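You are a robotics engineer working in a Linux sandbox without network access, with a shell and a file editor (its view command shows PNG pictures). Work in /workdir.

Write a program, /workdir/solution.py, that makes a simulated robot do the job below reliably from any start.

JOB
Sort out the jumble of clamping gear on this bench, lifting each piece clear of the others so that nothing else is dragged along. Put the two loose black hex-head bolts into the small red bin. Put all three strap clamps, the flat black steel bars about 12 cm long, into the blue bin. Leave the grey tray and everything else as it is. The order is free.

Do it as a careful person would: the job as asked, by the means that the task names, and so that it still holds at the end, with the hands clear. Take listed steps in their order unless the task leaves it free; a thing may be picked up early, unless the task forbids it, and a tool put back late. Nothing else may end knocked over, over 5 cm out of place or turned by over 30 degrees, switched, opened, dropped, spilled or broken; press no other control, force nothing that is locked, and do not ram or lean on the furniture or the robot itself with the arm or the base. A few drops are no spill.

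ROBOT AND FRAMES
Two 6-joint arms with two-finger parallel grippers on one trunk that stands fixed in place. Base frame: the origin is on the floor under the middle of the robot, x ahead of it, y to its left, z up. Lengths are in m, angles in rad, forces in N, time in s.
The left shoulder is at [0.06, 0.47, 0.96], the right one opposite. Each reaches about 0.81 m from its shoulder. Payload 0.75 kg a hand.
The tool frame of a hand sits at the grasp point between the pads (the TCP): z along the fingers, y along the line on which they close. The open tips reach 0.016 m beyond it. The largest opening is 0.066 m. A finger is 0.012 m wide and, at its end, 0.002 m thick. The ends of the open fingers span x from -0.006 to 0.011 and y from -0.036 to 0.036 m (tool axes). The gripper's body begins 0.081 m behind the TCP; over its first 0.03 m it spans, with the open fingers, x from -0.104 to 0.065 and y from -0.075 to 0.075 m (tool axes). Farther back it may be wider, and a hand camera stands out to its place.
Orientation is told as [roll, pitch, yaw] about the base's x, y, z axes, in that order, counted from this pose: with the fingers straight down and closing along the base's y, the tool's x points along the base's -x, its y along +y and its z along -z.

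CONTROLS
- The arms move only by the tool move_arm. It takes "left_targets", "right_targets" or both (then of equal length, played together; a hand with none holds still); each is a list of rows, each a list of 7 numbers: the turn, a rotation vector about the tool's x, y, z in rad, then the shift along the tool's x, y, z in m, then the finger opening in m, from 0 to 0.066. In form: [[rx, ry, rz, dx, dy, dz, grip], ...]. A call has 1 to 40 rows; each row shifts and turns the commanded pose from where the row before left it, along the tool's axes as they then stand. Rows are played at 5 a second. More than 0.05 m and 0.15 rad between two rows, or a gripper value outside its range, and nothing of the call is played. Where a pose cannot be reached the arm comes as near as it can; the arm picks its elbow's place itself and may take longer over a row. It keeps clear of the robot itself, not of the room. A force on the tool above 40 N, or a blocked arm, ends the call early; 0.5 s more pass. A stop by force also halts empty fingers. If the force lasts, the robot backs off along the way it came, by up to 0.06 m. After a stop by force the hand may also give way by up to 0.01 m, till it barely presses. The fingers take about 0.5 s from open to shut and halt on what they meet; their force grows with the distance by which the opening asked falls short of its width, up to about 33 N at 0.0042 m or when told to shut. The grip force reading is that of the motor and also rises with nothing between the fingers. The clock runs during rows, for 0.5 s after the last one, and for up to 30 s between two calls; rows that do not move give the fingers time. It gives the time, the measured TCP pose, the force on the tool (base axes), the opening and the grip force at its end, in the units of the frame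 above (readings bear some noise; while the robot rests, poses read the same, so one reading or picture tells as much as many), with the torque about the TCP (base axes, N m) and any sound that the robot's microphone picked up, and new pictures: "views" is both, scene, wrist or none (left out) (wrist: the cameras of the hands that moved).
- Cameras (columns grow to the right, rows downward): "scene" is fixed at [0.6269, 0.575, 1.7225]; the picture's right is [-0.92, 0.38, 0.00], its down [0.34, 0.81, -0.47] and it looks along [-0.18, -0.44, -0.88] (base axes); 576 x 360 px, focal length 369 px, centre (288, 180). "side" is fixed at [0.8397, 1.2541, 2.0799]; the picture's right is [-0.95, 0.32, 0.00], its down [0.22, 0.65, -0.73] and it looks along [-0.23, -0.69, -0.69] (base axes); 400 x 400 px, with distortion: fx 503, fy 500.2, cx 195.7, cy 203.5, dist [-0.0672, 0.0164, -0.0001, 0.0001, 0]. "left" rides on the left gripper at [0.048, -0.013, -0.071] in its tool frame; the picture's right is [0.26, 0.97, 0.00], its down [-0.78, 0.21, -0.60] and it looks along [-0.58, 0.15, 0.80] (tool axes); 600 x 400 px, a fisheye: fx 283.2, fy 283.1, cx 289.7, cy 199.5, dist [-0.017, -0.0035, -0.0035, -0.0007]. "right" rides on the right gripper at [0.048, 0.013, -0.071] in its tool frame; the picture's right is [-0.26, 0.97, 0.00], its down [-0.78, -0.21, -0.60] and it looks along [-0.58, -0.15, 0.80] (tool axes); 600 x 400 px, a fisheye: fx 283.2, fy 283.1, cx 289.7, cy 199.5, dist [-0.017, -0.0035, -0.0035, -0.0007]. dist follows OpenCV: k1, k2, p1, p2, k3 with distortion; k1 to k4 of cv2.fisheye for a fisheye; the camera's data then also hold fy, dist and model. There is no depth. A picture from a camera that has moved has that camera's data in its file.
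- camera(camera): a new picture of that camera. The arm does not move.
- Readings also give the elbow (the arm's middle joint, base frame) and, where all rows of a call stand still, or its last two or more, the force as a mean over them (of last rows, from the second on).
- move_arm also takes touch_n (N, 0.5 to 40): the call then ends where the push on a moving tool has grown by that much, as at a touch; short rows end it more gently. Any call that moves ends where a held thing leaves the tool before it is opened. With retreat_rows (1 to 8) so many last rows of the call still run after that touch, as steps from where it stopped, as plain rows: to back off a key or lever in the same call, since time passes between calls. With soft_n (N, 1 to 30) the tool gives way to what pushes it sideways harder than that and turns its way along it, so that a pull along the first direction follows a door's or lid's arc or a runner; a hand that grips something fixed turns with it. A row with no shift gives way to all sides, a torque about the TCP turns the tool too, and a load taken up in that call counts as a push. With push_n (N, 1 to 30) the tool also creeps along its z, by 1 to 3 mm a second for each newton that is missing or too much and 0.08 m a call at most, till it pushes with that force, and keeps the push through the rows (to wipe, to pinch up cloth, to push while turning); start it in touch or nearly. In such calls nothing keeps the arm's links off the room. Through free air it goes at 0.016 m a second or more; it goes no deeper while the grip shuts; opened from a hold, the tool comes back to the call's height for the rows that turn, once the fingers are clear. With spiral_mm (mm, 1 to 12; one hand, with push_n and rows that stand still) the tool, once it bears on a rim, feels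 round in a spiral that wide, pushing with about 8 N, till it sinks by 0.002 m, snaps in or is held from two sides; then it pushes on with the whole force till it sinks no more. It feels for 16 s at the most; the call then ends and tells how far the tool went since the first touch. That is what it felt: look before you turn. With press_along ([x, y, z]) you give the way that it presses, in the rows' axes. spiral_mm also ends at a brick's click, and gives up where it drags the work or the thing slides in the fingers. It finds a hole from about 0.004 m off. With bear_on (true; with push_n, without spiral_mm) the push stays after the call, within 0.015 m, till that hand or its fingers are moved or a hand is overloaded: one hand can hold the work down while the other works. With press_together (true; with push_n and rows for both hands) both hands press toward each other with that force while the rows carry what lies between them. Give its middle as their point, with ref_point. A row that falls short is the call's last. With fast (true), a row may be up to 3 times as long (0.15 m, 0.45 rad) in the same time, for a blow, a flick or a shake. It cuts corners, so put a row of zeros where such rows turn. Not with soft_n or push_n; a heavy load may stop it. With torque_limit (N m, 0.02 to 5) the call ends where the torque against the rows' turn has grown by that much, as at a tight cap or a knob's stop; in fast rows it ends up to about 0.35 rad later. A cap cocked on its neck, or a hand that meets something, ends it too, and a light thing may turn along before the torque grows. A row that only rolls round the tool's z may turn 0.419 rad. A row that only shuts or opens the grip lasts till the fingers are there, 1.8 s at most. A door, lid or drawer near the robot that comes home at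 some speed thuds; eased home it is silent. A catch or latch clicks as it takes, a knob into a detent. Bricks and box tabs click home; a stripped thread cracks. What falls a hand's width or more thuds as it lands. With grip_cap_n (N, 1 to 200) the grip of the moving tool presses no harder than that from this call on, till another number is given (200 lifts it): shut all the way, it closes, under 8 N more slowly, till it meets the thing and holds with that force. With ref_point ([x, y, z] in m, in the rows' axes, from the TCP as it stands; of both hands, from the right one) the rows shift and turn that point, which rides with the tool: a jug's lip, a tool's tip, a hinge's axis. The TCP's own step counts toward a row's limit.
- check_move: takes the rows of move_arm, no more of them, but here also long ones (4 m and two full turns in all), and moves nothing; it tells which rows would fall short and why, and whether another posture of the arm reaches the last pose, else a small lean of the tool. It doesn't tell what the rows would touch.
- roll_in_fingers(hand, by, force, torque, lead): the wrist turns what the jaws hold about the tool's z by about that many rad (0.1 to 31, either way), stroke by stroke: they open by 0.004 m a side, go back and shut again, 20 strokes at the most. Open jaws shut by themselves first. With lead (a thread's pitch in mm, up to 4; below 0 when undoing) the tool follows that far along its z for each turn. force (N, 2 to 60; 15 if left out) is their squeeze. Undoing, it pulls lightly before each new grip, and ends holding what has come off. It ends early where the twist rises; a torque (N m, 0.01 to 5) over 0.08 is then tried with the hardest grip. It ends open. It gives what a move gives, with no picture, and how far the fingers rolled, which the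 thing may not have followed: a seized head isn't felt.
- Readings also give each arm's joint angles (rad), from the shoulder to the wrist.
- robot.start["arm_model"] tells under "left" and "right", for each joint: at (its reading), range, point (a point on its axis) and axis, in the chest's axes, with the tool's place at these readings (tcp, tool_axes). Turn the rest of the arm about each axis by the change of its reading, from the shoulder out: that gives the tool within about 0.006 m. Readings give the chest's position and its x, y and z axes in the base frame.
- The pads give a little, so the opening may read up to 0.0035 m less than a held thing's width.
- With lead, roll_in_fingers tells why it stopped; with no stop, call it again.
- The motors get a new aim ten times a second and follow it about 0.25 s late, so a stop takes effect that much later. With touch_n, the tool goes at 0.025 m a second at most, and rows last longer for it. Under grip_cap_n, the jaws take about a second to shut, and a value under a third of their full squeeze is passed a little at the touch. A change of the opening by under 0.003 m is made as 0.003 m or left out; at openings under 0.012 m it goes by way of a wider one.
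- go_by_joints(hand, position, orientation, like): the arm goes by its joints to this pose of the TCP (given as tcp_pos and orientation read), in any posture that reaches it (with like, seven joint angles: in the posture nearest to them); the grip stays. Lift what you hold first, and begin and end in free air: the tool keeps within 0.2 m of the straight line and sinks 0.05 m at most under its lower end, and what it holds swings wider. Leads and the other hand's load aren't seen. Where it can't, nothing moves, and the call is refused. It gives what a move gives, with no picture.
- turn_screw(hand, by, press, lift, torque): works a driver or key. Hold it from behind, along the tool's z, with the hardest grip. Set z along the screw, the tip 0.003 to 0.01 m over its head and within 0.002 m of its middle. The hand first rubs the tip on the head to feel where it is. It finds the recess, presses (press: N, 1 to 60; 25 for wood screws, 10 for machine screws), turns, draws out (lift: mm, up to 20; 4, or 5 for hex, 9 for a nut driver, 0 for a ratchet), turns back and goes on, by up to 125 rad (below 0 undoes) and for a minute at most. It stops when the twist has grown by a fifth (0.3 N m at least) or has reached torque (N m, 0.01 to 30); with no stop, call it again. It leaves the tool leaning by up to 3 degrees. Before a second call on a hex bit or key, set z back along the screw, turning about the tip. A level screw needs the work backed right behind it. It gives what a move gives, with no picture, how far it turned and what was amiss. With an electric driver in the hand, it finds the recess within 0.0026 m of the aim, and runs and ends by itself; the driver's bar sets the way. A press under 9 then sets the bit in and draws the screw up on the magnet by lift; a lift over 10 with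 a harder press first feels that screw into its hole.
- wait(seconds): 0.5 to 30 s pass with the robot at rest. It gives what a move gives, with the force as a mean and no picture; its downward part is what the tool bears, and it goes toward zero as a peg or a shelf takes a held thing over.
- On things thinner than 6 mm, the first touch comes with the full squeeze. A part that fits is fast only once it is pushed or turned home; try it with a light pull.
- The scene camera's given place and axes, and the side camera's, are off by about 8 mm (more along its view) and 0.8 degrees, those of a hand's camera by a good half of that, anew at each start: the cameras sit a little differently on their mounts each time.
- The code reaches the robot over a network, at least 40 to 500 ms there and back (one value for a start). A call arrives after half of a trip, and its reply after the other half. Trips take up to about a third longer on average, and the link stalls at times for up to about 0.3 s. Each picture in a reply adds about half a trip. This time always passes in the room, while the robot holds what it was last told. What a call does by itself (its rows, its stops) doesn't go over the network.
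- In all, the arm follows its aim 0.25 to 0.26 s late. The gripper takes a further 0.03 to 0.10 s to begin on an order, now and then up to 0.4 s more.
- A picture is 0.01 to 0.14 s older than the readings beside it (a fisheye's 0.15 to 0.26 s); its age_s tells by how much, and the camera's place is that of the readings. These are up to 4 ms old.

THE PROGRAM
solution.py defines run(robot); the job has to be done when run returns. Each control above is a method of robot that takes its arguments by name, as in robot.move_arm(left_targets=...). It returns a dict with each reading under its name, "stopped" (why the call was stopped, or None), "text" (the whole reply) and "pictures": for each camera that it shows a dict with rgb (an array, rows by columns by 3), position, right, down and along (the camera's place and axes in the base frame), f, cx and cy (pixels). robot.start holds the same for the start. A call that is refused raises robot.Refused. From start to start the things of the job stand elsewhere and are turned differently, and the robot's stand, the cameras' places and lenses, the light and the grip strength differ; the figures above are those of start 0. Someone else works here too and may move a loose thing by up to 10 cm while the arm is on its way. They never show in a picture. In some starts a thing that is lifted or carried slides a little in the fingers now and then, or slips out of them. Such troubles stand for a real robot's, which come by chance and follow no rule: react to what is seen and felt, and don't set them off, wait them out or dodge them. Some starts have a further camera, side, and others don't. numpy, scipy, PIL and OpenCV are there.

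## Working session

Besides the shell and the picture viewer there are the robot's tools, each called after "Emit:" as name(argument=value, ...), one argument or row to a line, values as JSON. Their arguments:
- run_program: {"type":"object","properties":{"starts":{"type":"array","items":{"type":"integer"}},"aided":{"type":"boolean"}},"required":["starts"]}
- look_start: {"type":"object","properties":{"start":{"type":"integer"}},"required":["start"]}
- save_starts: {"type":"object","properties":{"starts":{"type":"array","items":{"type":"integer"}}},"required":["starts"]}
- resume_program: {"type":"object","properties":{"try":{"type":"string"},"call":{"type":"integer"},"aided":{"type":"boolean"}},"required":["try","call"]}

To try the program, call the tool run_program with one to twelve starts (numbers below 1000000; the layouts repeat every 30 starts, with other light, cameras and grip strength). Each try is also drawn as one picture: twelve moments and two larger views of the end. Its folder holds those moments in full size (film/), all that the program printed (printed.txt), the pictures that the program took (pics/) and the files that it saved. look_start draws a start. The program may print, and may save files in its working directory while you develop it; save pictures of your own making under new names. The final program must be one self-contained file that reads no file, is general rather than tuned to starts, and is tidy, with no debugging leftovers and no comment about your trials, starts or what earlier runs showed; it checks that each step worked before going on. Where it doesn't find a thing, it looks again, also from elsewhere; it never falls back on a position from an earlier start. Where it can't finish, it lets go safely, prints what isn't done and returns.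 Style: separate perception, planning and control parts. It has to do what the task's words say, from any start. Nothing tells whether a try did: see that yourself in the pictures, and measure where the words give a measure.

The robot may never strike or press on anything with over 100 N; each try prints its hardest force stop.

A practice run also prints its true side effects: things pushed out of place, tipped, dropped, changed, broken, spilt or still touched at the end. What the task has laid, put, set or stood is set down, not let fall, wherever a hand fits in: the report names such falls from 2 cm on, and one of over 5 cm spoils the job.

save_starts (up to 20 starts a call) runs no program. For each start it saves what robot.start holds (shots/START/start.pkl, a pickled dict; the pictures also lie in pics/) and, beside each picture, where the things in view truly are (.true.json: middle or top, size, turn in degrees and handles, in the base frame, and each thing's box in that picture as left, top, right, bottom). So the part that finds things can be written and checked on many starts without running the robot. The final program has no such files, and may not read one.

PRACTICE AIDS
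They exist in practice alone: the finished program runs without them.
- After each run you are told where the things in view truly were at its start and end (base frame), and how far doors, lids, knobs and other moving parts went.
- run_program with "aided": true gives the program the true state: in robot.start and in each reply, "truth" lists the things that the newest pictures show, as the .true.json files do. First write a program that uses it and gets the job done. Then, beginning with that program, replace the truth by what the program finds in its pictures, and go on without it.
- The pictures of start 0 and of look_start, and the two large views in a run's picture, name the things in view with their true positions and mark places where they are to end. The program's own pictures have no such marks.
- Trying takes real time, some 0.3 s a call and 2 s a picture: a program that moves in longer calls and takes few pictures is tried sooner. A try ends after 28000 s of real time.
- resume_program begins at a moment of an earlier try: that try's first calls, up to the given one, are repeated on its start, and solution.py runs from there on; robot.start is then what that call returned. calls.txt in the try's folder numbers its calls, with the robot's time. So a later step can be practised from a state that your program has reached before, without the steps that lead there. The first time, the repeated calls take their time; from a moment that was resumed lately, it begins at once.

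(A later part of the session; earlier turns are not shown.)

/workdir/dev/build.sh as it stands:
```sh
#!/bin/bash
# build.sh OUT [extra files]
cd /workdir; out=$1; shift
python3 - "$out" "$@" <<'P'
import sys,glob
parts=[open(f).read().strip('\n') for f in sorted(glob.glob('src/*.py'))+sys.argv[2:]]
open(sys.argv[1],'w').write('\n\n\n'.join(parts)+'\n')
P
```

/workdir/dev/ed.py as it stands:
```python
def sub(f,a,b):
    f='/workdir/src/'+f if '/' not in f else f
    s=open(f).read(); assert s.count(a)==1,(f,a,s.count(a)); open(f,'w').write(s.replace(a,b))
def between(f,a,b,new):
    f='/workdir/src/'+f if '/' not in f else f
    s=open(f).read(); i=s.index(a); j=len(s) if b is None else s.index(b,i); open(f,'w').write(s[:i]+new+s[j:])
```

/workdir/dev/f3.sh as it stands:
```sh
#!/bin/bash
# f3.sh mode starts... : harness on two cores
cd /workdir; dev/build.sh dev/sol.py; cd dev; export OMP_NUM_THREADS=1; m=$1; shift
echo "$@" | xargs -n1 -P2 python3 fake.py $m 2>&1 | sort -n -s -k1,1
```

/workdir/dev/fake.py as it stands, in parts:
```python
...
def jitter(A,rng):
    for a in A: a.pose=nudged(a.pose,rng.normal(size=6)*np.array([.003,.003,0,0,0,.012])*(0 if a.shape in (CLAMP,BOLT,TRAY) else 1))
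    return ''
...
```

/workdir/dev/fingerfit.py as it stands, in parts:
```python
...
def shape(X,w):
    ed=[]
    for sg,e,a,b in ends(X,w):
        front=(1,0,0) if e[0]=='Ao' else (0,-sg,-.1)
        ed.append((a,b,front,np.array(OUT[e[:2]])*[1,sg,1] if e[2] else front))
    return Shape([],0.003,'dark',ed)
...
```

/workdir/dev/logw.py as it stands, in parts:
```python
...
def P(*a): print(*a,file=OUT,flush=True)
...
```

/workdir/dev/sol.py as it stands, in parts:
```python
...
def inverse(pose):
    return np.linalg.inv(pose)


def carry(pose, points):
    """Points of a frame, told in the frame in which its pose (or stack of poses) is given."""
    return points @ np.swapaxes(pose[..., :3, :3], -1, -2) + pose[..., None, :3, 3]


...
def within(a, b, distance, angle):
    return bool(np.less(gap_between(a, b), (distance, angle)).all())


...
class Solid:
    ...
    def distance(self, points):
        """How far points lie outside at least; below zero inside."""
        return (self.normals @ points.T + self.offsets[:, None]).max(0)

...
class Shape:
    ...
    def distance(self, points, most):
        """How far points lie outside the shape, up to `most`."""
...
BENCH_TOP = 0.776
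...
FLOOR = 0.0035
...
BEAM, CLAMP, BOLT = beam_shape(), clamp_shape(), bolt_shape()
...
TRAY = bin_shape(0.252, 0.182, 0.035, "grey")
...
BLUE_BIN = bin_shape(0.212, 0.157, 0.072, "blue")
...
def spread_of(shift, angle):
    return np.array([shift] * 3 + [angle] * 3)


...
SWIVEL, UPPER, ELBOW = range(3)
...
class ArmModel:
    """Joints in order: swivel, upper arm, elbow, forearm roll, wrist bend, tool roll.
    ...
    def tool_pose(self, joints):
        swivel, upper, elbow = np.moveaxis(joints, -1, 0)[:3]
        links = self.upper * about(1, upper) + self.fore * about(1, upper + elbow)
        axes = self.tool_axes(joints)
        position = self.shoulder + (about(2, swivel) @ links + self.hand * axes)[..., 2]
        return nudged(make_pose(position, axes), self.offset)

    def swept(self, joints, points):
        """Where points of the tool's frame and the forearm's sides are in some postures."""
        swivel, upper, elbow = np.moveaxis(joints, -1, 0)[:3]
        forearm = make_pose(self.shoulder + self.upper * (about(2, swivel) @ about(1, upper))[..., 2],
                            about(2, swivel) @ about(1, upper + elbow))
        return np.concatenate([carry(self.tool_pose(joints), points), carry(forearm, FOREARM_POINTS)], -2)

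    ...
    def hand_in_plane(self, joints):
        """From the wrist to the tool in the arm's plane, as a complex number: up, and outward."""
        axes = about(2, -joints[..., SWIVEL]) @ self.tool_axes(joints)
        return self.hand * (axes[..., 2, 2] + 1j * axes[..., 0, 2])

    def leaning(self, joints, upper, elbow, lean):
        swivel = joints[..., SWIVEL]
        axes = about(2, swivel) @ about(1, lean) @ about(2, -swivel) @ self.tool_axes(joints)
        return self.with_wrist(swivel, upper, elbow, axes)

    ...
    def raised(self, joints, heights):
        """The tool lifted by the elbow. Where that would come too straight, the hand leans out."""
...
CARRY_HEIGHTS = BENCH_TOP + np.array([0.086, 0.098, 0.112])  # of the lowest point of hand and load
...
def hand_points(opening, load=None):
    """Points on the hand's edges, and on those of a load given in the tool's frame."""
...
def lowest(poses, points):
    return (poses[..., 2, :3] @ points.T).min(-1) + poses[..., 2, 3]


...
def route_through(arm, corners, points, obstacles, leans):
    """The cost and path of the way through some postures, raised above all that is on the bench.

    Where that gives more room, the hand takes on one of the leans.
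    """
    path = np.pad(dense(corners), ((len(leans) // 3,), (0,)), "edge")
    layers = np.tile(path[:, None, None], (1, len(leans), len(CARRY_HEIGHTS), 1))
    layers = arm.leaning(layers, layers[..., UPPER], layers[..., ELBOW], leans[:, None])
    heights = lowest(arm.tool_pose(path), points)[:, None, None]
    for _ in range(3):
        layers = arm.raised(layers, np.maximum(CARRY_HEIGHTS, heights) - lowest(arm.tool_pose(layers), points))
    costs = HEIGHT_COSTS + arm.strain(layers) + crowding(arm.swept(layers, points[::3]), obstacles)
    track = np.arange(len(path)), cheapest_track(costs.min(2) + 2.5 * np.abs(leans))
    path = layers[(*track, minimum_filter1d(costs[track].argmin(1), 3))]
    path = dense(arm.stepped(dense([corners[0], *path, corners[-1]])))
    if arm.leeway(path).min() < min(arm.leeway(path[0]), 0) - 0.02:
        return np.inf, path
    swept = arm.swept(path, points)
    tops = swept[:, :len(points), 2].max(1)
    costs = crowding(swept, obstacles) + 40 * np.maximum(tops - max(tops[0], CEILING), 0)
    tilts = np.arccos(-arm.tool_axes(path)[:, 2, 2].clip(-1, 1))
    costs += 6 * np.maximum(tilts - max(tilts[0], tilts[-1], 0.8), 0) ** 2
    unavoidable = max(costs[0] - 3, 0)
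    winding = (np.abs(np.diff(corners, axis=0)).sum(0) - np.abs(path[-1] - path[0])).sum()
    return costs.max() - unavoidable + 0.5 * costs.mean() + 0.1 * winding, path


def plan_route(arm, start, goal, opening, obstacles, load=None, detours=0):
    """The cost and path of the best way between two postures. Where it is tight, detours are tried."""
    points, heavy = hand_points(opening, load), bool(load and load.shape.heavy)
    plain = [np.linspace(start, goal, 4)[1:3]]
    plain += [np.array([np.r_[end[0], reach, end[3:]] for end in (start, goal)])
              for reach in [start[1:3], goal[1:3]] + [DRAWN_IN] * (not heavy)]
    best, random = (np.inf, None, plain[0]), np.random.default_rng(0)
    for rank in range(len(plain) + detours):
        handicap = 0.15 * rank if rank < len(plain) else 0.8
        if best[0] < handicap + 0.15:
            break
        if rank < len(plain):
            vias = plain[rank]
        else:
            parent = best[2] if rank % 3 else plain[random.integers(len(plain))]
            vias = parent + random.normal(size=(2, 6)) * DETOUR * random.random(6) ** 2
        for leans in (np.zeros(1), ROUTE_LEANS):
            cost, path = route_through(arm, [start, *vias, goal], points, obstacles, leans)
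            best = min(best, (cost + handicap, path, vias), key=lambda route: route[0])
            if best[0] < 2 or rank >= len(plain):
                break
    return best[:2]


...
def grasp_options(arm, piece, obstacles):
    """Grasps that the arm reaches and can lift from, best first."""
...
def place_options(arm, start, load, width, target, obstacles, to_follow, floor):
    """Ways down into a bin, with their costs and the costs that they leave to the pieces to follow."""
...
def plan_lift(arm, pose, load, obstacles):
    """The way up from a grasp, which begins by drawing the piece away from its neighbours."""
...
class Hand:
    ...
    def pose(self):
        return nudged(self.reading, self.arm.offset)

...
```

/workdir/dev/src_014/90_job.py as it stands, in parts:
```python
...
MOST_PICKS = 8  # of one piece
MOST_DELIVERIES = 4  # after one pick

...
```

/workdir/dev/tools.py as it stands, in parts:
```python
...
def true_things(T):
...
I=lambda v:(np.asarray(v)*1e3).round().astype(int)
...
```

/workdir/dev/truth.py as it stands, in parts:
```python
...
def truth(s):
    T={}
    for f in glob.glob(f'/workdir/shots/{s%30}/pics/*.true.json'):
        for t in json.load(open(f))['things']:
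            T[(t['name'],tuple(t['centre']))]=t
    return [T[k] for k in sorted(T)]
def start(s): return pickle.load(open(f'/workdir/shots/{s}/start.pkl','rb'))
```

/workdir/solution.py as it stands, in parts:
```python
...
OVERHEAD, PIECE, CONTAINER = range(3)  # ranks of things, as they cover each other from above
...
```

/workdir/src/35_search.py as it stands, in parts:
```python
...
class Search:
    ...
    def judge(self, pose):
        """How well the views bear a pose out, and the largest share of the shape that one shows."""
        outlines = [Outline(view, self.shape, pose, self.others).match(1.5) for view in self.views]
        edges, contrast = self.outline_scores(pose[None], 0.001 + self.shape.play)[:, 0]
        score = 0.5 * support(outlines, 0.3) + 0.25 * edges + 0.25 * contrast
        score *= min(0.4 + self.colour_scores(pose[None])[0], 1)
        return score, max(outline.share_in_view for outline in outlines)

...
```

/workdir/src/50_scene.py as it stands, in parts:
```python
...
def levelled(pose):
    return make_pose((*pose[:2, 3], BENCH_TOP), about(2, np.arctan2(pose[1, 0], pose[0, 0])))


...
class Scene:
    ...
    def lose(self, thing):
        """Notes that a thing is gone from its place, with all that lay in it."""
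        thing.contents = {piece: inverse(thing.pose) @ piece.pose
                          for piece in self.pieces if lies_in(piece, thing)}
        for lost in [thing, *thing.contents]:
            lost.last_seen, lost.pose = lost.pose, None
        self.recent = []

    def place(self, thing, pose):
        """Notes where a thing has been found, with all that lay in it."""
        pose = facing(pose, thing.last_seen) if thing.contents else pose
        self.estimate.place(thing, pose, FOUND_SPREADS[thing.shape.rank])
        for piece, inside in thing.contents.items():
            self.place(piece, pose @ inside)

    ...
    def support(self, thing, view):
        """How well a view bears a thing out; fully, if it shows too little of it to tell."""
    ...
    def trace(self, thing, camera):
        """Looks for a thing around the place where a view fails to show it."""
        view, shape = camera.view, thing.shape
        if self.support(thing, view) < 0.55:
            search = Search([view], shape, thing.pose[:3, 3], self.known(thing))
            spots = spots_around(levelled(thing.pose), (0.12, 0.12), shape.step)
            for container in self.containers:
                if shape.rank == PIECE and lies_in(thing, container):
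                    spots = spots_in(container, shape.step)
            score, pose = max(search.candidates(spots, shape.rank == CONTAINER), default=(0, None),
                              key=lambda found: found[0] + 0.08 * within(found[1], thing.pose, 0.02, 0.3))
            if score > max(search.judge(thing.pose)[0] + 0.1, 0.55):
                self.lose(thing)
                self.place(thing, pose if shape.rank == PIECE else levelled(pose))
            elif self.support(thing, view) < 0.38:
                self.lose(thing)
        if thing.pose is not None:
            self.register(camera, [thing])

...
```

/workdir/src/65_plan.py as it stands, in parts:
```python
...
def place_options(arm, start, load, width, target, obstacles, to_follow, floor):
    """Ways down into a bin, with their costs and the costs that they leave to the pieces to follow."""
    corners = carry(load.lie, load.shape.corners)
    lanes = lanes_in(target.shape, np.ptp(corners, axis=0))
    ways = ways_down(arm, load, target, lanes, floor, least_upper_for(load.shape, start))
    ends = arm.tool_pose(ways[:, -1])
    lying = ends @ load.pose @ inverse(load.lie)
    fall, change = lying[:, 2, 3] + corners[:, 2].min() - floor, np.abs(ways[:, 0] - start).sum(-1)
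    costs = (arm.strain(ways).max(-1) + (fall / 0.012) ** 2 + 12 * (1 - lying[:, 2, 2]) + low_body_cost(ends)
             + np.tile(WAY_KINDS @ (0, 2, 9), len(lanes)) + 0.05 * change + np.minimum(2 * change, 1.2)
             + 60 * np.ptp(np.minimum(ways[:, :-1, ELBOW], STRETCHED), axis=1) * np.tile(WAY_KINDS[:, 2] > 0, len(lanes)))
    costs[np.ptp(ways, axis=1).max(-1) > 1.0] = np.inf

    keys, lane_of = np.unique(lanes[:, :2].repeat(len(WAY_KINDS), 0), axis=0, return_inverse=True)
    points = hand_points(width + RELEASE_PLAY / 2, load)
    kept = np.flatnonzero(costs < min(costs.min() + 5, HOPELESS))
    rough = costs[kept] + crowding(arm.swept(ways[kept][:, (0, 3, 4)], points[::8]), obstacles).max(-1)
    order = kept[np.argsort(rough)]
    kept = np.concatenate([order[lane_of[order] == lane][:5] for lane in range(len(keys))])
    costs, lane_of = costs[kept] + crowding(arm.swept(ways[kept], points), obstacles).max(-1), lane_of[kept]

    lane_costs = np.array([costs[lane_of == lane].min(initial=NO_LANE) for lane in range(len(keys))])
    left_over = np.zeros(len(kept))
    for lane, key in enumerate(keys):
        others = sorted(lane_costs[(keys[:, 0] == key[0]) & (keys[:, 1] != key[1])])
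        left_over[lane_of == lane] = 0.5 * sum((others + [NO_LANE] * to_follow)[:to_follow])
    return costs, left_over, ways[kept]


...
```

View /workdir/shots/5/pics/000_side.png

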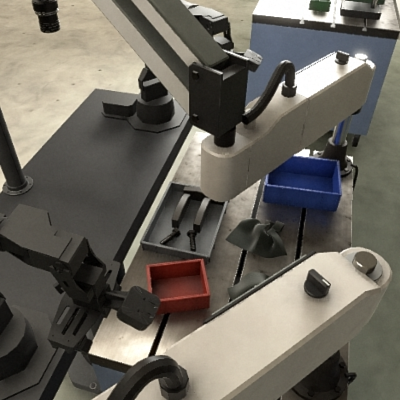

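```bash
cd /workdir/dev && export OMP_NUM_THREADS=1 && python3 - <<'E'
from fake import *
for s in range(30):
    A=true_things(truth(s)); B=next(a for a in A if a.shape is BLUE_BIN); beam=next(a for a in A if a.shape is BEAM); T=next(a for a in A if a.shape is TRAY)
    r=inverse(beam.pose)@B.pose
    print(s,I(T.pose[:2,3]),I(B.pose[:2,3]),'rel beam',I(r[:2,3]),round(np.degrees(np.arctan2(r[1,0],r[0,0]))%180), I(beam.pose[:2,3]),beam.pose[:2,0].round(2))
E
```

```text
0 [455 -10] [640 284] rel beam [-418 -127] 50 [ 544 -142] [-0.49 -0.87]
1 [405  40] [618 356] rel beam [-451 -113] 58 [494 -92] [-0.49 -0.87]
2 [405 -10] [667 209] rel beam [-391  -23] 97 [ 494 -142] [-0.49 -0.87]
3 [405 -10] [609 264] rel beam [-410 -100] 176 [ 494 -142] [-0.49 -0.87]
4 [455 -10] [651 289] rel beam [-428 -120] 114 [ 544 -142] [-0.49 -0.87]
5 [305  40] [598 275] rel beam [-420   -4] 124 [394 -92] [-0.49 -0.87]
6 [455 -10] [641 301] rel beam [-433 -134] 11 [ 544 -142] [-0.49 -0.87]
7 [405 -10] [601 279] rel beam [-419 -115] 148 [ 494 -142] [-0.49 -0.87]
8 [505 -60] [707 224] rel beam [-418 -107] 110 [ 594 -192] [-0.49 -0.87]
9 [455  40] [617 336] rel beam [-408 -148] 81 [544 -92] [-0.49 -0.87]
10 [405 -10] [569 294] rel beam [-416 -150] 79 [ 494 -142] [-0.49 -0.87]
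11 [405 -10] [550 361] rel beam [-465 -199] 15 [ 494 -142] [-0.49 -0.87]
12 [405 -10] [566 303] rel beam [-423 -157] 53 [ 494 -142] [-0.49 -0.87]
13 [405 -10] [602 278] rel beam [-419 -113] 157 [ 494 -142] [-0.49 -0.87]
14 [405  40] [566 305] rel beam [-381 -133] 128 [494 -92] [-0.49 -0.87]
15 [405  40] [633 245] rel beam [-362  -45] 148 [494 -92] [-0.49 -0.87]
16 [455 -10] [648 325] rel beam [-457 -140] 110 [ 544 -142] [-0.49 -0.87]
17 [405 -10] [690 198] rel beam [-392    3] 77 [ 494 -142] [-0.49 -0.87]
18 [505 -60] [704 229] rel beam [-420 -112] 168 [ 594 -192] [-0.49 -0.87]
19 [455 -10] [681 210] rel beam [-374  -55] 16 [ 544 -142] [-0.49 -0.87]
20 [455 -10] [588 293] rel beam [-400 -176] 27 [ 544 -142] [-0.49 -0.87]
21 [455 -10] [597 337] rel beam [-443 -190] 117 [ 544 -142] [-0.49 -0.87]
22 [405  40] [601 325] rel beam [-415 -113] 178 [494 -92] [-0.49 -0.87]
23 [455 -60] [655 259] rel beam [-447 -126] 32 [ 544 -192] [-0.49 -0.87]
24 [405 -10] [600 316] rel beam [-451 -134] 74 [ 494 -142] [-0.49 -0.87]
25 [455 -60] [622 265] rel beam [-436 -158] 36 [ 544 -192] [-0.49 -0.87]
26 [405 -10] [570 326] rel beam [-445 -165] 177 [ 494 -142] [-0.49 -0.87]
27 [405 -10] [451 233] rel beam [-305 -222] 111 [ 494 -142] [-0.49 -0.87]
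28 [405 -10] [633 182] rel beam [-350  -39] 153 [ 494 -142] [-0.49 -0.87]
29 [455 -60] [655 144] rel beam [-347  -69] 41 [ 544 -192] [-0.49 -0.87]
```

```bash
cd /workdir/dev && export OMP_NUM_THREADS=1 && cat > t16.py <<'E'
from fake import *
s=int(sys.argv[1]); A=true_things(truth(s)); arm=ArmModel(start(s),'left'); B=next(a for a in A if a.shape is BLUE_BIN); beam=next(a for a in A if a.shape is BEAM)
jitter(A,np.random.default_rng(s)); arm.offset=np.random.default_rng(s).normal(size=6)*spread_of(.003,.04)
p=max([a for a in A if a.shape is CLAMP],key=lambda a:a.pose[0,3]); obs=[a for a in A if a is not p]; tried=[]
for g in grasp_options(arm,p,obs):
    pose=p.pose@g.pose
    if pose[2,0]<.5 or any(within(g.pose,o,.012,.13) for o in tried): continue
    tried.append(g.pose)
    q=plan_lift(arm,p.pose@g.pose,g.load,obs)[-1]
    c,l,w=place_options(arm,q,g.load,g.width,B,obs,2,BENCH_TOP+FLOOR); pts=hand_points(g.width,g.load)
    print('G %.1f'%g.cost,pose[2,:2].round(2),q.round(2),[(round(c[i]),round(l[i]),round(min(999,plan_route(arm,q,w[i,0],g.width,obs,g.load)[0]))) for i in np.argsort(c+l)[:8]])
    if len(tried)==int(sys.argv[2]):
      for i in np.argsort(c)[:40:3]: r=inverse(B.pose)@arm.tool_pose(w[i,-1])@g.load.pose; print('   lane %.1f'%c[i],I(r[:2,3]),r[:,0].round(2),w[i,0].round(1))
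      i=np.argmin(c+l)
      cost,path=plan_route(arm,q,w[i,0],g.width,obs,g.load); S=arm.swept(path,pts); d=BEAM.distance(carry(inverse(beam.pose),S),.05); print(cost)
      for k in range(0,len(path),len(path)//12): j=d[k].argmin(); P=arm.tool_pose(path[k]); print(path[k].round(2),I(P[:3,3]),I(lowest(P,pts)),(P@g.load.pose)[2,:2].round(2),I(d[k,j]),I(pts[j]) if j<len(pts) else 'fore')
E
python3 t16.py 5 2
```

```text
G 0.5 [0.52 0.  ] [-0.8   0.67  1.45 -0.45  0.92 -2.15] [(5, 7, 47), (5, 7, 49), (5, 7, 50), (5, 7, 50), (6, 7, 52), (7, 6, 50), (7, 6, 50), (5, 8, 52)]
G 1.8 [ 0.61 -0.12] [-0.82  0.65  1.48 -0.45  0.89 -2.15] [(4, 8, 26), (4, 8, 33), (4, 8, 26), (7, 6, 26), (7, 6, 23), (6, 8, 42), (7, 6, 32), (5, 9, 31)]
   lane 3.6 [-20  -9] [-0.33  0.94 -0.    0.  ] [-0.2  0.7  1.4 -0.7  0.9 -1.8]
   lane 4.8 [-62 -10] [ 0.17  0.99 -0.    0.  ] [-0.1  0.7  1.4 -0.9  1.  -1. ]
   lane 5.5 [-62 -10] [ 0.17  0.99 -0.    0.  ] [-0.1  0.7  1.4 -0.9  1.  -1. ]
   lane 5.6 [-20  -9] [-0.33  0.94 -0.    0.  ] [-0.2  0.7  1.3 -0.8  0.8 -1.6]
   lane 6.8 [ 23 -10] [-0.33  0.94 -0.09  0.  ] [-0.2  0.7  1.4 -0.8  0.9 -1.7]
   lane 7.2 [ 23 -10] [-0.33  0.94 -0.09  0.  ] [-0.2  0.7  1.5 -0.8  0.9 -1.7]
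   lane 7.7 [ 2 25] [-0.99 -0.17  0.    0.  ] [-0.4  0.7  1.5  0.9  0.5  1.8]
   lane 8.0 [-18 -10] [-0.33  0.94 -0.09  0.  ] [-0.1  0.7  1.4 -1.   0.7 -1.4]
   lane 8.4 [-60 -10] [ 0.    1.   -0.06  0.  ] [-0.1  0.7  1.5 -1.1  0.9 -1. ]
   lane 8.8 [  2 -25] [-1. -0.  0.  0.] [-0.5  0.7  1.5  1.3  0.4  1.5]
   lane 8.8 [-19 -10] [-0.16  0.98 -0.07  0.  ] [-0.1  0.7  1.5 -0.9  0.9 -1.3]
   lane 9.1 [-61 -10] [-0.17  0.99 -0.    0.  ] [-0.2  0.7  1.4 -0.8  0.9 -1.4]
   lane 9.2 [ 2 38] [-0.99 -0.17 -0.    0.  ] [-0.4  0.7  1.5  0.8  0.6  1.9]
   lane 9.4 [-59 -11] [ 0.18  0.98 -0.07  0.  ] [-0.1  0.7  1.6 -1.2  0.9 -0.6]
25.57386582715044
[-0.82  0.65  1.48 -0.45  0.89 -2.15] [331  74 858] 808 [0.31 0.18] 45 [  30  -35 -164]
[-0.82  0.65  1.31 -0.43  0.93 -2.17] [361  42 907] 862 [0.23 0.1 ] 3 [  20  -60 -125]
[-0.82  0.65  1.36 -0.5   0.77 -2.07] [372  31 901] 862 [0.15 0.02] 7 [  20  -55 -125]
[-0.82  0.65  1.42 -0.61  0.62 -1.92] [380  22 896] 862 [ 0.06 -0.06] 11 [  20  -60 -125]
[-0.82  0.65  1.46 -0.75  0.52 -1.76] [385  16 894] 864 [-0.01 -0.12] 14 [  20  -60 -125]
[-0.78  0.65  1.45 -0.7   0.57 -1.81] [396  29 894] 863 [ 0.02 -0.09] 13 [  20  -60 -125]
[-0.66  0.65  1.46 -0.74  0.6  -1.74] [439  73 893] 862 [ 0.02 -0.08] 7 [  30  -35 -131]
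[-0.58  0.65  1.48 -0.89  0.56 -1.56] [467  96 894] 862 [-0.04 -0.13] 8 [  30  -35 -131]
[-0.55  0.65  1.51 -1.03  0.51 -1.39] [484 105 897] 862 [-0.09 -0.19] 7 [  30  -35 -131]
[-0.46  0.65  1.5  -0.97  0.57 -1.45] [505 143 896] 862 [-0.07 -0.15] 8 [  30  -35 -142]
[-0.37  0.65  1.48 -0.9   0.65 -1.52] [522 187 894] 862 [-0.03 -0.09] 9 [  30  -35 -131]
[-0.28  0.65  1.44 -0.75  0.81 -1.71] [524 226 894] 862 [0.05 0.04] 8 [  30  -35 -131]
[-0.18  0.65  1.42 -0.73  0.91 -1.75] [532 274 897] 862 [0.07 0.11] 19 [  30  -35 -125]
[-0.18  0.65  1.42 -0.73  0.91 -1.75] [532 274 897] 862 [0.07 0.11] 19 [  30  -35 -125]
G 1.8 [0.51 0.24] [-1.14  1.13  0.68  0.46  1.79  0.36] [(234, 9, 406), (247, 9, 407), (250, 9, 379), (256, 9, 410), (260, 9, 408), (264, 9, 416), (269, 9, 407), (272, 9, 409)]
G 2.8 [0.7 0. ] [-0.74  0.7   1.46 -0.66  0.96 -2.03] [(7, 9, 277), (8, 9, 26), (8, 9, 26), (8, 9, 26), (9, 9, 26), (9, 9, 26), (8, 9, 26), (9, 9, 26)]
G 4.1 [0.61 0.12] [-1.13  1.27  0.43  0.43  2.    0.46] [(185, 9, 291), (188, 9, 302), (188, 9, 317), (189, 9, 294), (193, 9, 314), (195, 9, 309), (195, 9, 289), (199, 9, 332)]
G 6.8 [0.68 0.24] [-1.14  1.27  0.47  0.55  2.03  0.41] [(165, 9, 245), (169, 9, 230), (170, 9, 246), (171, 9, 253), (175, 9, 229), (176, 9, 248), (177, 9, 245), (178, 9, 245)]
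```

```bash
cd /workdir && export OMP_NUM_THREADS=1 && cp -r src dev/src_016 && PYTHONPATH=dev python3 - <<'E'
from ed import *
f='src/65_plan.py'
sub(f,'''    heights = lowest(arm.tool_pose(path), points)[:, None, None]
    for _ in range(3):
        layers = arm.raised(layers, np.maximum(CARRY_HEIGHTS, heights) - lowest(arm.tool_pose(layers), points))
''','''    poses = arm.tool_pose(path)
    climb = np.maximum(0.024 - 0.5 * np.linalg.norm((poses - poses[0])[:, :2, 3], axis=1), 0)
    heights = np.maximum(CARRY_HEIGHTS - np.outer(climb, (1, 0, 0)), lowest(poses, points)[:, None])
    for _ in range(3):
        layers = arm.raised(layers, heights[:, None] - lowest(arm.tool_pose(layers), points))
''')
sub(f,'''def plan_route(arm''','''def swung_in(arm, start, goal):
    """Two postures just beyond the ends of a way, with the hand leaning toward the shoulder."""
    ends = np.array([start, goal])
    ends[:, SWIVEL] += 0.15 * np.sign(ends[:, SWIVEL] - ends[::-1, SWIVEL])
    lean = np.pi + 0.2 - np.angle(arm.hand_in_plane(ends)) % (2 * np.pi)
    return arm.leaning(ends, *np.outer(start[1:3], (1, 1)), lean)


def plan_route(arm''')
sub(f,'''    best, random = (np''','''    plain += [swung_in(arm, start, goal)] * heavy
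    best, random = (np''')
E
dev/build.sh dev/sol.py; cd dev; python3 t16.py 5 2 | grep -v lane
```

```text
G 0.5 [0.52 0.  ] [-0.8   0.67  1.45 -0.45  0.92 -2.15] [(5, 7, 4), (5, 7, 4), (5, 7, 4), (5, 7, 4), (6, 7, 5), (7, 6, 4), (7, 6, 4), (5, 8, 4)]
G 1.8 [ 0.61 -0.12] [-0.82  0.65  1.48 -0.45  0.89 -2.15] [(4, 8, 3), (4, 8, 3), (4, 8, 3), (7, 6, 3), (7, 6, 4), (6, 8, 4), (7, 6, 4), (5, 9, 3)]
3.008357002561575
[-0.82  0.65  1.48 -0.45  0.89 -2.15] [331  74 858] 808 [0.31 0.18] 45 [  30  -35 -164]
[-0.82  0.65  1.36 -0.41  0.99 -2.21] [342  62 888] 838 [0.31 0.18] 25 [  20  -55 -125]
[-0.84  0.65  1.31 -0.38  1.18 -2.29] [318  71 900] 846 [0.39 0.29] 22 [  20  -60 -125]
[-0.91  0.65  1.2  -0.36  1.35 -2.36] [288  57 931] 874 [0.44 0.34] 26 [  30  -35 -225]
[-0.96  0.65  1.16 -0.34  1.58 -2.44] [249  75 949] 887 [0.54 0.45] 32 [  30  -35 -225]
[-0.87  0.65  1.27 -0.37  1.71 -2.48] [247 131 936] 874 [0.62 0.59] 22 [  30  -35 -225]
[-0.63  0.65  1.4  -0.42  1.75 -2.46] [281 202 921] 862 [0.62 0.69] 15 [  30  -35 -225]
[-0.36  0.65  1.38 -0.49  1.77 -2.42] [345 258 931] 874 [0.57 0.72] 19 [  30  -35 -225]
[-0.2   0.65  1.31 -0.52  1.67 -2.34] [411 296 936] 881 [0.48 0.66] 30 [  30  -35 -225]
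[-0.03  0.65  1.26 -0.55  1.55 -2.24] [469 350 940] 888 [0.38 0.58] 34 [ 65 -24 -81]
[-0.09  0.65  1.35 -0.58  1.42 -2.16] [462 319 915] 865 [0.33 0.55] 34 [ 65  -6 -81]
[-0.13  0.65  1.36 -0.62  1.18 -1.99] [501 301 906] 862 [0.21 0.35] 22 [ 65  18 -81]
[-0.17  0.65  1.41 -0.71  0.95 -1.79] [529 280 898] 862 [0.09 0.15] 20 [  20  -55 -125]
[-0.18  0.65  1.42 -0.73  0.91 -1.75] [532 274 897] 862 [0.07 0.11] 19 [  30  -35 -125]
G 1.8 [0.51 0.24] [-1.14  1.13  0.68  0.46  1.79  0.36] [(234, 9, 361), (247, 9, 382), (250, 9, 379), (256, 9, 383), (260, 9, 383), (264, 9, 382), (269, 9, 384), (272, 9, 384)]
G 2.8 [0.7 0. ] [-0.74  0.7   1.46 -0.66  0.96 -2.03] [(7, 9, 65), (8, 9, 11), (8, 9, 4), (8, 9, 4), (9, 9, 3), (9, 9, 4), (8, 9, 4), (9, 9, 3)]
G 4.1 [0.61 0.12] [-1.13  1.27  0.43  0.43  2.    0.46] [(185, 9, 274), (188, 9, 285), (188, 9, 301), (189, 9, 277), (193, 9, 313), (195, 9, 290), (195, 9, 272), (199, 9, 310)]
G 6.8 [0.68 0.24] [-1.14  1.27  0.47  0.55  2.03  0.41] [(165, 9, 245), (169, 9, 230), (170, 9, 245), (171, 9, 244), (175, 9, 228), (176, 9, 248), (177, 9, 244), (178, 9, 245)]
```

```bash
cd /workdir && PYTHONPATH=dev python3 - <<'E'
from ed import *
f='src/65_plan.py'
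sub(f,'0.05 * change + np.minimum','0.05 * change ** 2 + np.minimum')
E
time dev/f3.sh j 5 35 17 47 28 8 2 15
```

```text
2 beam 17,20 q3 0.49 bin -2 pc 3 lean 0.49 tilt 0.26  0>8 0>5 4 0>6 2>3 2>4  63s
5 beam 13,11 q3 1.15 bin -3 pc 5 lean 1.19 tilt 0.13  2>14 0>13 4 2>9 2>4 2>3  136s
8 beam 21,24 q3 0.33 bin -1 pc 1 lean 0.69 tilt 0.26  5>19 2>7 4 2>4 2>4 4>3  15s
15 beam 18,16 q3 0.62 bin 0 pc 2 lean 0.61 tilt 0.13  0>5 0>4 3 0>6 2>4 4>3  66s
17 beam 8,24 q3 0.49 bin -3 pc 5 lean 0.48 tilt 0.13  0>9 0>9 4 0>7 2>4 4>3  77s
28 beam 18,17 q3 0.58 bin 0 pc 3 lean 0.56 tilt 0.26  0>6 0>6 4 0>6 2>4 2>4  66s
35 beam 7,11 q3 0.69 bin -3 pc 5 lean 1.17 tilt 0.26  2>19 1>15 5 2>16 2>4 2>3  141s
47 beam 7,22 q3 0.47 bin 0 pc 3 lean 0.49 tilt 0.13  0>9 0>7 4 0>9 2>4 2>3  67s
real	5m43.327s
user	9m48.447s
sys	0m39.170s
```

```bash
cd /workdir && PYTHONPATH=dev python3 - <<'E'
from ed import *
sub('src/50_scene.py','''            if score > max(search.judge(thing.pose)[0] + 0.1, 0.55):
                self.lose(thing)
                self.place(thing, pose if shape.rank == PIECE else levelled(pose))
            elif self.support(thing, view) < 0.38:
                self.lose(thing)
''','''            moved = score > max(search.judge(thing.pose)[0] + 0.1, 0.55)
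            if moved or self.support(thing, view) < 0.38:
                self.lose(thing)
            if moved and (shape.rank == PIECE or score > 0.7):
                self.place(thing, pose if shape.rank == PIECE else levelled(pose))
''')
sub('src/90_job.py','MOST_DELIVERIES = 4','MOST_DELIVERIES = 6')
E
cat dev/logw.py; dev/build.sh solution.py dev/logw.py; cp -r src dev/src_016b; cat src/35_search.py | sed -n '/def find_in_fingers/,$p'
```

```text
import pickle,time,traceback
LOG=[]; CALLS=[]; OUT=open('out.txt','w'); JOB=[]
def P(*a): print(*a,file=OUT,flush=True)
I=lambda v:(np.asarray(v)*1e3).round().astype(int)
class Tap:
    def __init__(s,r): s.r=r; s.start=r.start; s.Refused=r.Refused; CALLS.append(('start',None,r.start)); s.truth=r.start.get('truth')
    def camera(s,**k): x=s.r.camera(**k); CALLS.append(('camera',k,x)); s.truth=x.get('truth'); return x
    def move_arm(s,**k): x=s.r.move_arm(**k); CALLS.append(('move',k,x)); return x
_f=Hand.follow
def follow(s,path,pace=BRISK,may_touch=False):
    q0=s.joints
    try: m=_f(s,path,pace,may_touch)
    except Setback as e: P('  STOP',len(CALLS)-1,e,s.joints.round(2),'dq',I(path[-1]-q0)); raise
    P('   ',s.side[0],'c%d t%.0f'%(len(CALLS)-1,s.t),'q',I(s.joints[:3]),'e',I(s.joints-path[-1]),'mm',I(m),'F',s.F,'w',s.width); return m
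Hand.follow=follow
_t=Hand.take_readings
def tr(s,r): _t(s,r); s.F=round(np.linalg.norm(r[s.side+'_contact_force'])); s.t=r['t']
Hand.take_readings=tr
def short(sc,t): return (t.name[:4] if t in sc.fixtures else t.name[0]+str(sc.pieces.index(t)))
def where(p): return '%s %d'%(I(p[:3,3]),np.degrees(np.arctan2(p[1,0],p[0,0])))+('' if p[2,2]>.99 else ' z%s'%p[2,:3].round(2))
_l=Worker.look
def look(s):
    h=s.hand; sc=s.scene; before=h.load and h.load.pose; t0=time.time(); prior=[t.pose for t in sc.fixtures+sc.pieces]; cov=sc.estimate.covariance.copy(); off=s.camera.offset; last=s.camera.reading
    _l(s); v=s.camera.view
    P('  look',len(LOG),'c%d'%(len(CALLS)-1),I(h.pose[:3,3]),I(s.arm.offset),' '.join('%s:%.2f'%(short(sc,t),x) for t in sc.known() for x in [sc.support(t,v)] if x<1),'%.1fs'%(time.time()-t0))
    LOG.append(dict(call=len(CALLS)-1,pose=h.pose,mount=s.camera.mount,width=h.width,reading=h.reading,side=h.side,load=h.load and (h.load.piece.name,h.load.pose),load0=before,things=[(t.name,t.pose) for t in sc.known()],prior=prior,cov=cov,off=off,last=last))
Worker.look=look
def wrap(cls,name,show):
    f=getattr(cls,name)
    def g(s,*a,**k):
        m=show(s,*a,**k)
        if m is not None: P(name.upper(),m)
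        try: return f(s,*a,**k)
        except Setback as e:
            if cls is Job: P('SETBACK',e)
            raise
    setattr(cls,name,g)
for n in ('survey','unload','seek','pick','recover','withdraw'): wrap(Job,n,lambda s,*a:None)
wrap(Scene,'lose',lambda s,t:short(s,t))
wrap(Scene,'place',lambda s,t,p:None if getattr(s,'quiet',0) else short(s,t)+' '+where(p))
wrap(Worker,'take',lambda s,p,g:'%s %s cost %.1f %s lean %s'%(short(s.scene,p),where(p.pose),g.cost,I([g.opening,g.depth,g.ease_out]),(p.pose@g.pose)[2,:2].round(2)))
wrap(Worker,'deliver',lambda s,t,n:t.name)
wrap(Worker,'face',lambda s,sp,e:I(sp.mean(0)))
_ff=Scene.find_fixtures
def ff(s):
    s.quiet=1; t0=time.time(); _ff(s); s.quiet=0; P('FIXTURES',[t.pose is not None and where(t.pose) for t in s.fixtures],'%.0fs'%(time.time()-t0))
Scene.find_fixtures=ff
_c=Search.candidates
def cand(s,spots,tilting=False):
    f=_c(s,spots,tilting)
    if not getattr(JOB[0].scene,'quiet',0): P('      cand',len(s.views),'; '.join('%.2f %s'%(a,where(p)) for a,p in f[:4]))
    return f
Search.candidates=cand
_pc=plan_carry
def plan_carry(arm,start,load,*a,**k):
    r=_pc(arm,start,load,*a,**k)
    if JOB[0].active.hand.load: P('      carry',r and '%.1f to %s'%(r[0],where(arm.tool_pose(r[2][-1])@load.pose)))
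    return r
def run(robot):
    t0=time.time()
    try: JOB.append(Job(Tap(robot))); (main(JOB[0]) if 'main' in globals() else JOB[0].run())
    except Exception as e: P(traceback.format_exc()); print(traceback.format_exc()[-300:])
    finally: P('END %.0fs real %.0fs cpu'%(time.time()-t0,time.process_time())); pickle.dump((LOG,CALLS),open('log.pkl','wb'))
def find_in_fingers(view, shape, pose, down):
    """Where a held piece has slid or swung to. All is given in the tool's frame."""
    down, sideways = unit(down * (1, 0, 1)), (0, 1, 0)

    def unlikeliness(poses):
        ways = carry(poses, shape.ends) - carry(pose, shape.ends)
        return 4 * np.linalg.norm(ways, axis=-1).mean(-1) + 20 * (-ways.mean(-2) @ down).clip(0)

    moves = np.array(list(itertools.product(
        np.linspace(0, 0.018, 10), np.linspace(-0.006, 0.006, 5), (-0.001, 0, 0.001),
        np.linspace(-0.5, 0.5, 17))))
    pivots = GRIP_POINT + moves[:, :3] @ [down, np.cross(down, sideways), sideways]
    poses = make_pose(pivots, about(1, moves[:, 3])) @ make_pose(-GRIP_POINT) @ pose
    scores = Search([view], shape, pose[:3, 3], []).outline_scores(poses, 0.001, 260)[0]
    guesses = [pose, *poses[np.argsort(unlikeliness(poses) - scores)[:40:5]]]
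    spread = (0.003, 0.001, 0.003, 0.02, 0.04, 0.02)
    fits = [fit_pose([view], shape, guess, spread, reaches=(4, 2, 1.5)) for guess in guesses]
    return max(fits, key=lambda fit: support([Outline(view, shape, fit).match(1.5)], 0.3) - unlikeliness(fit))
```

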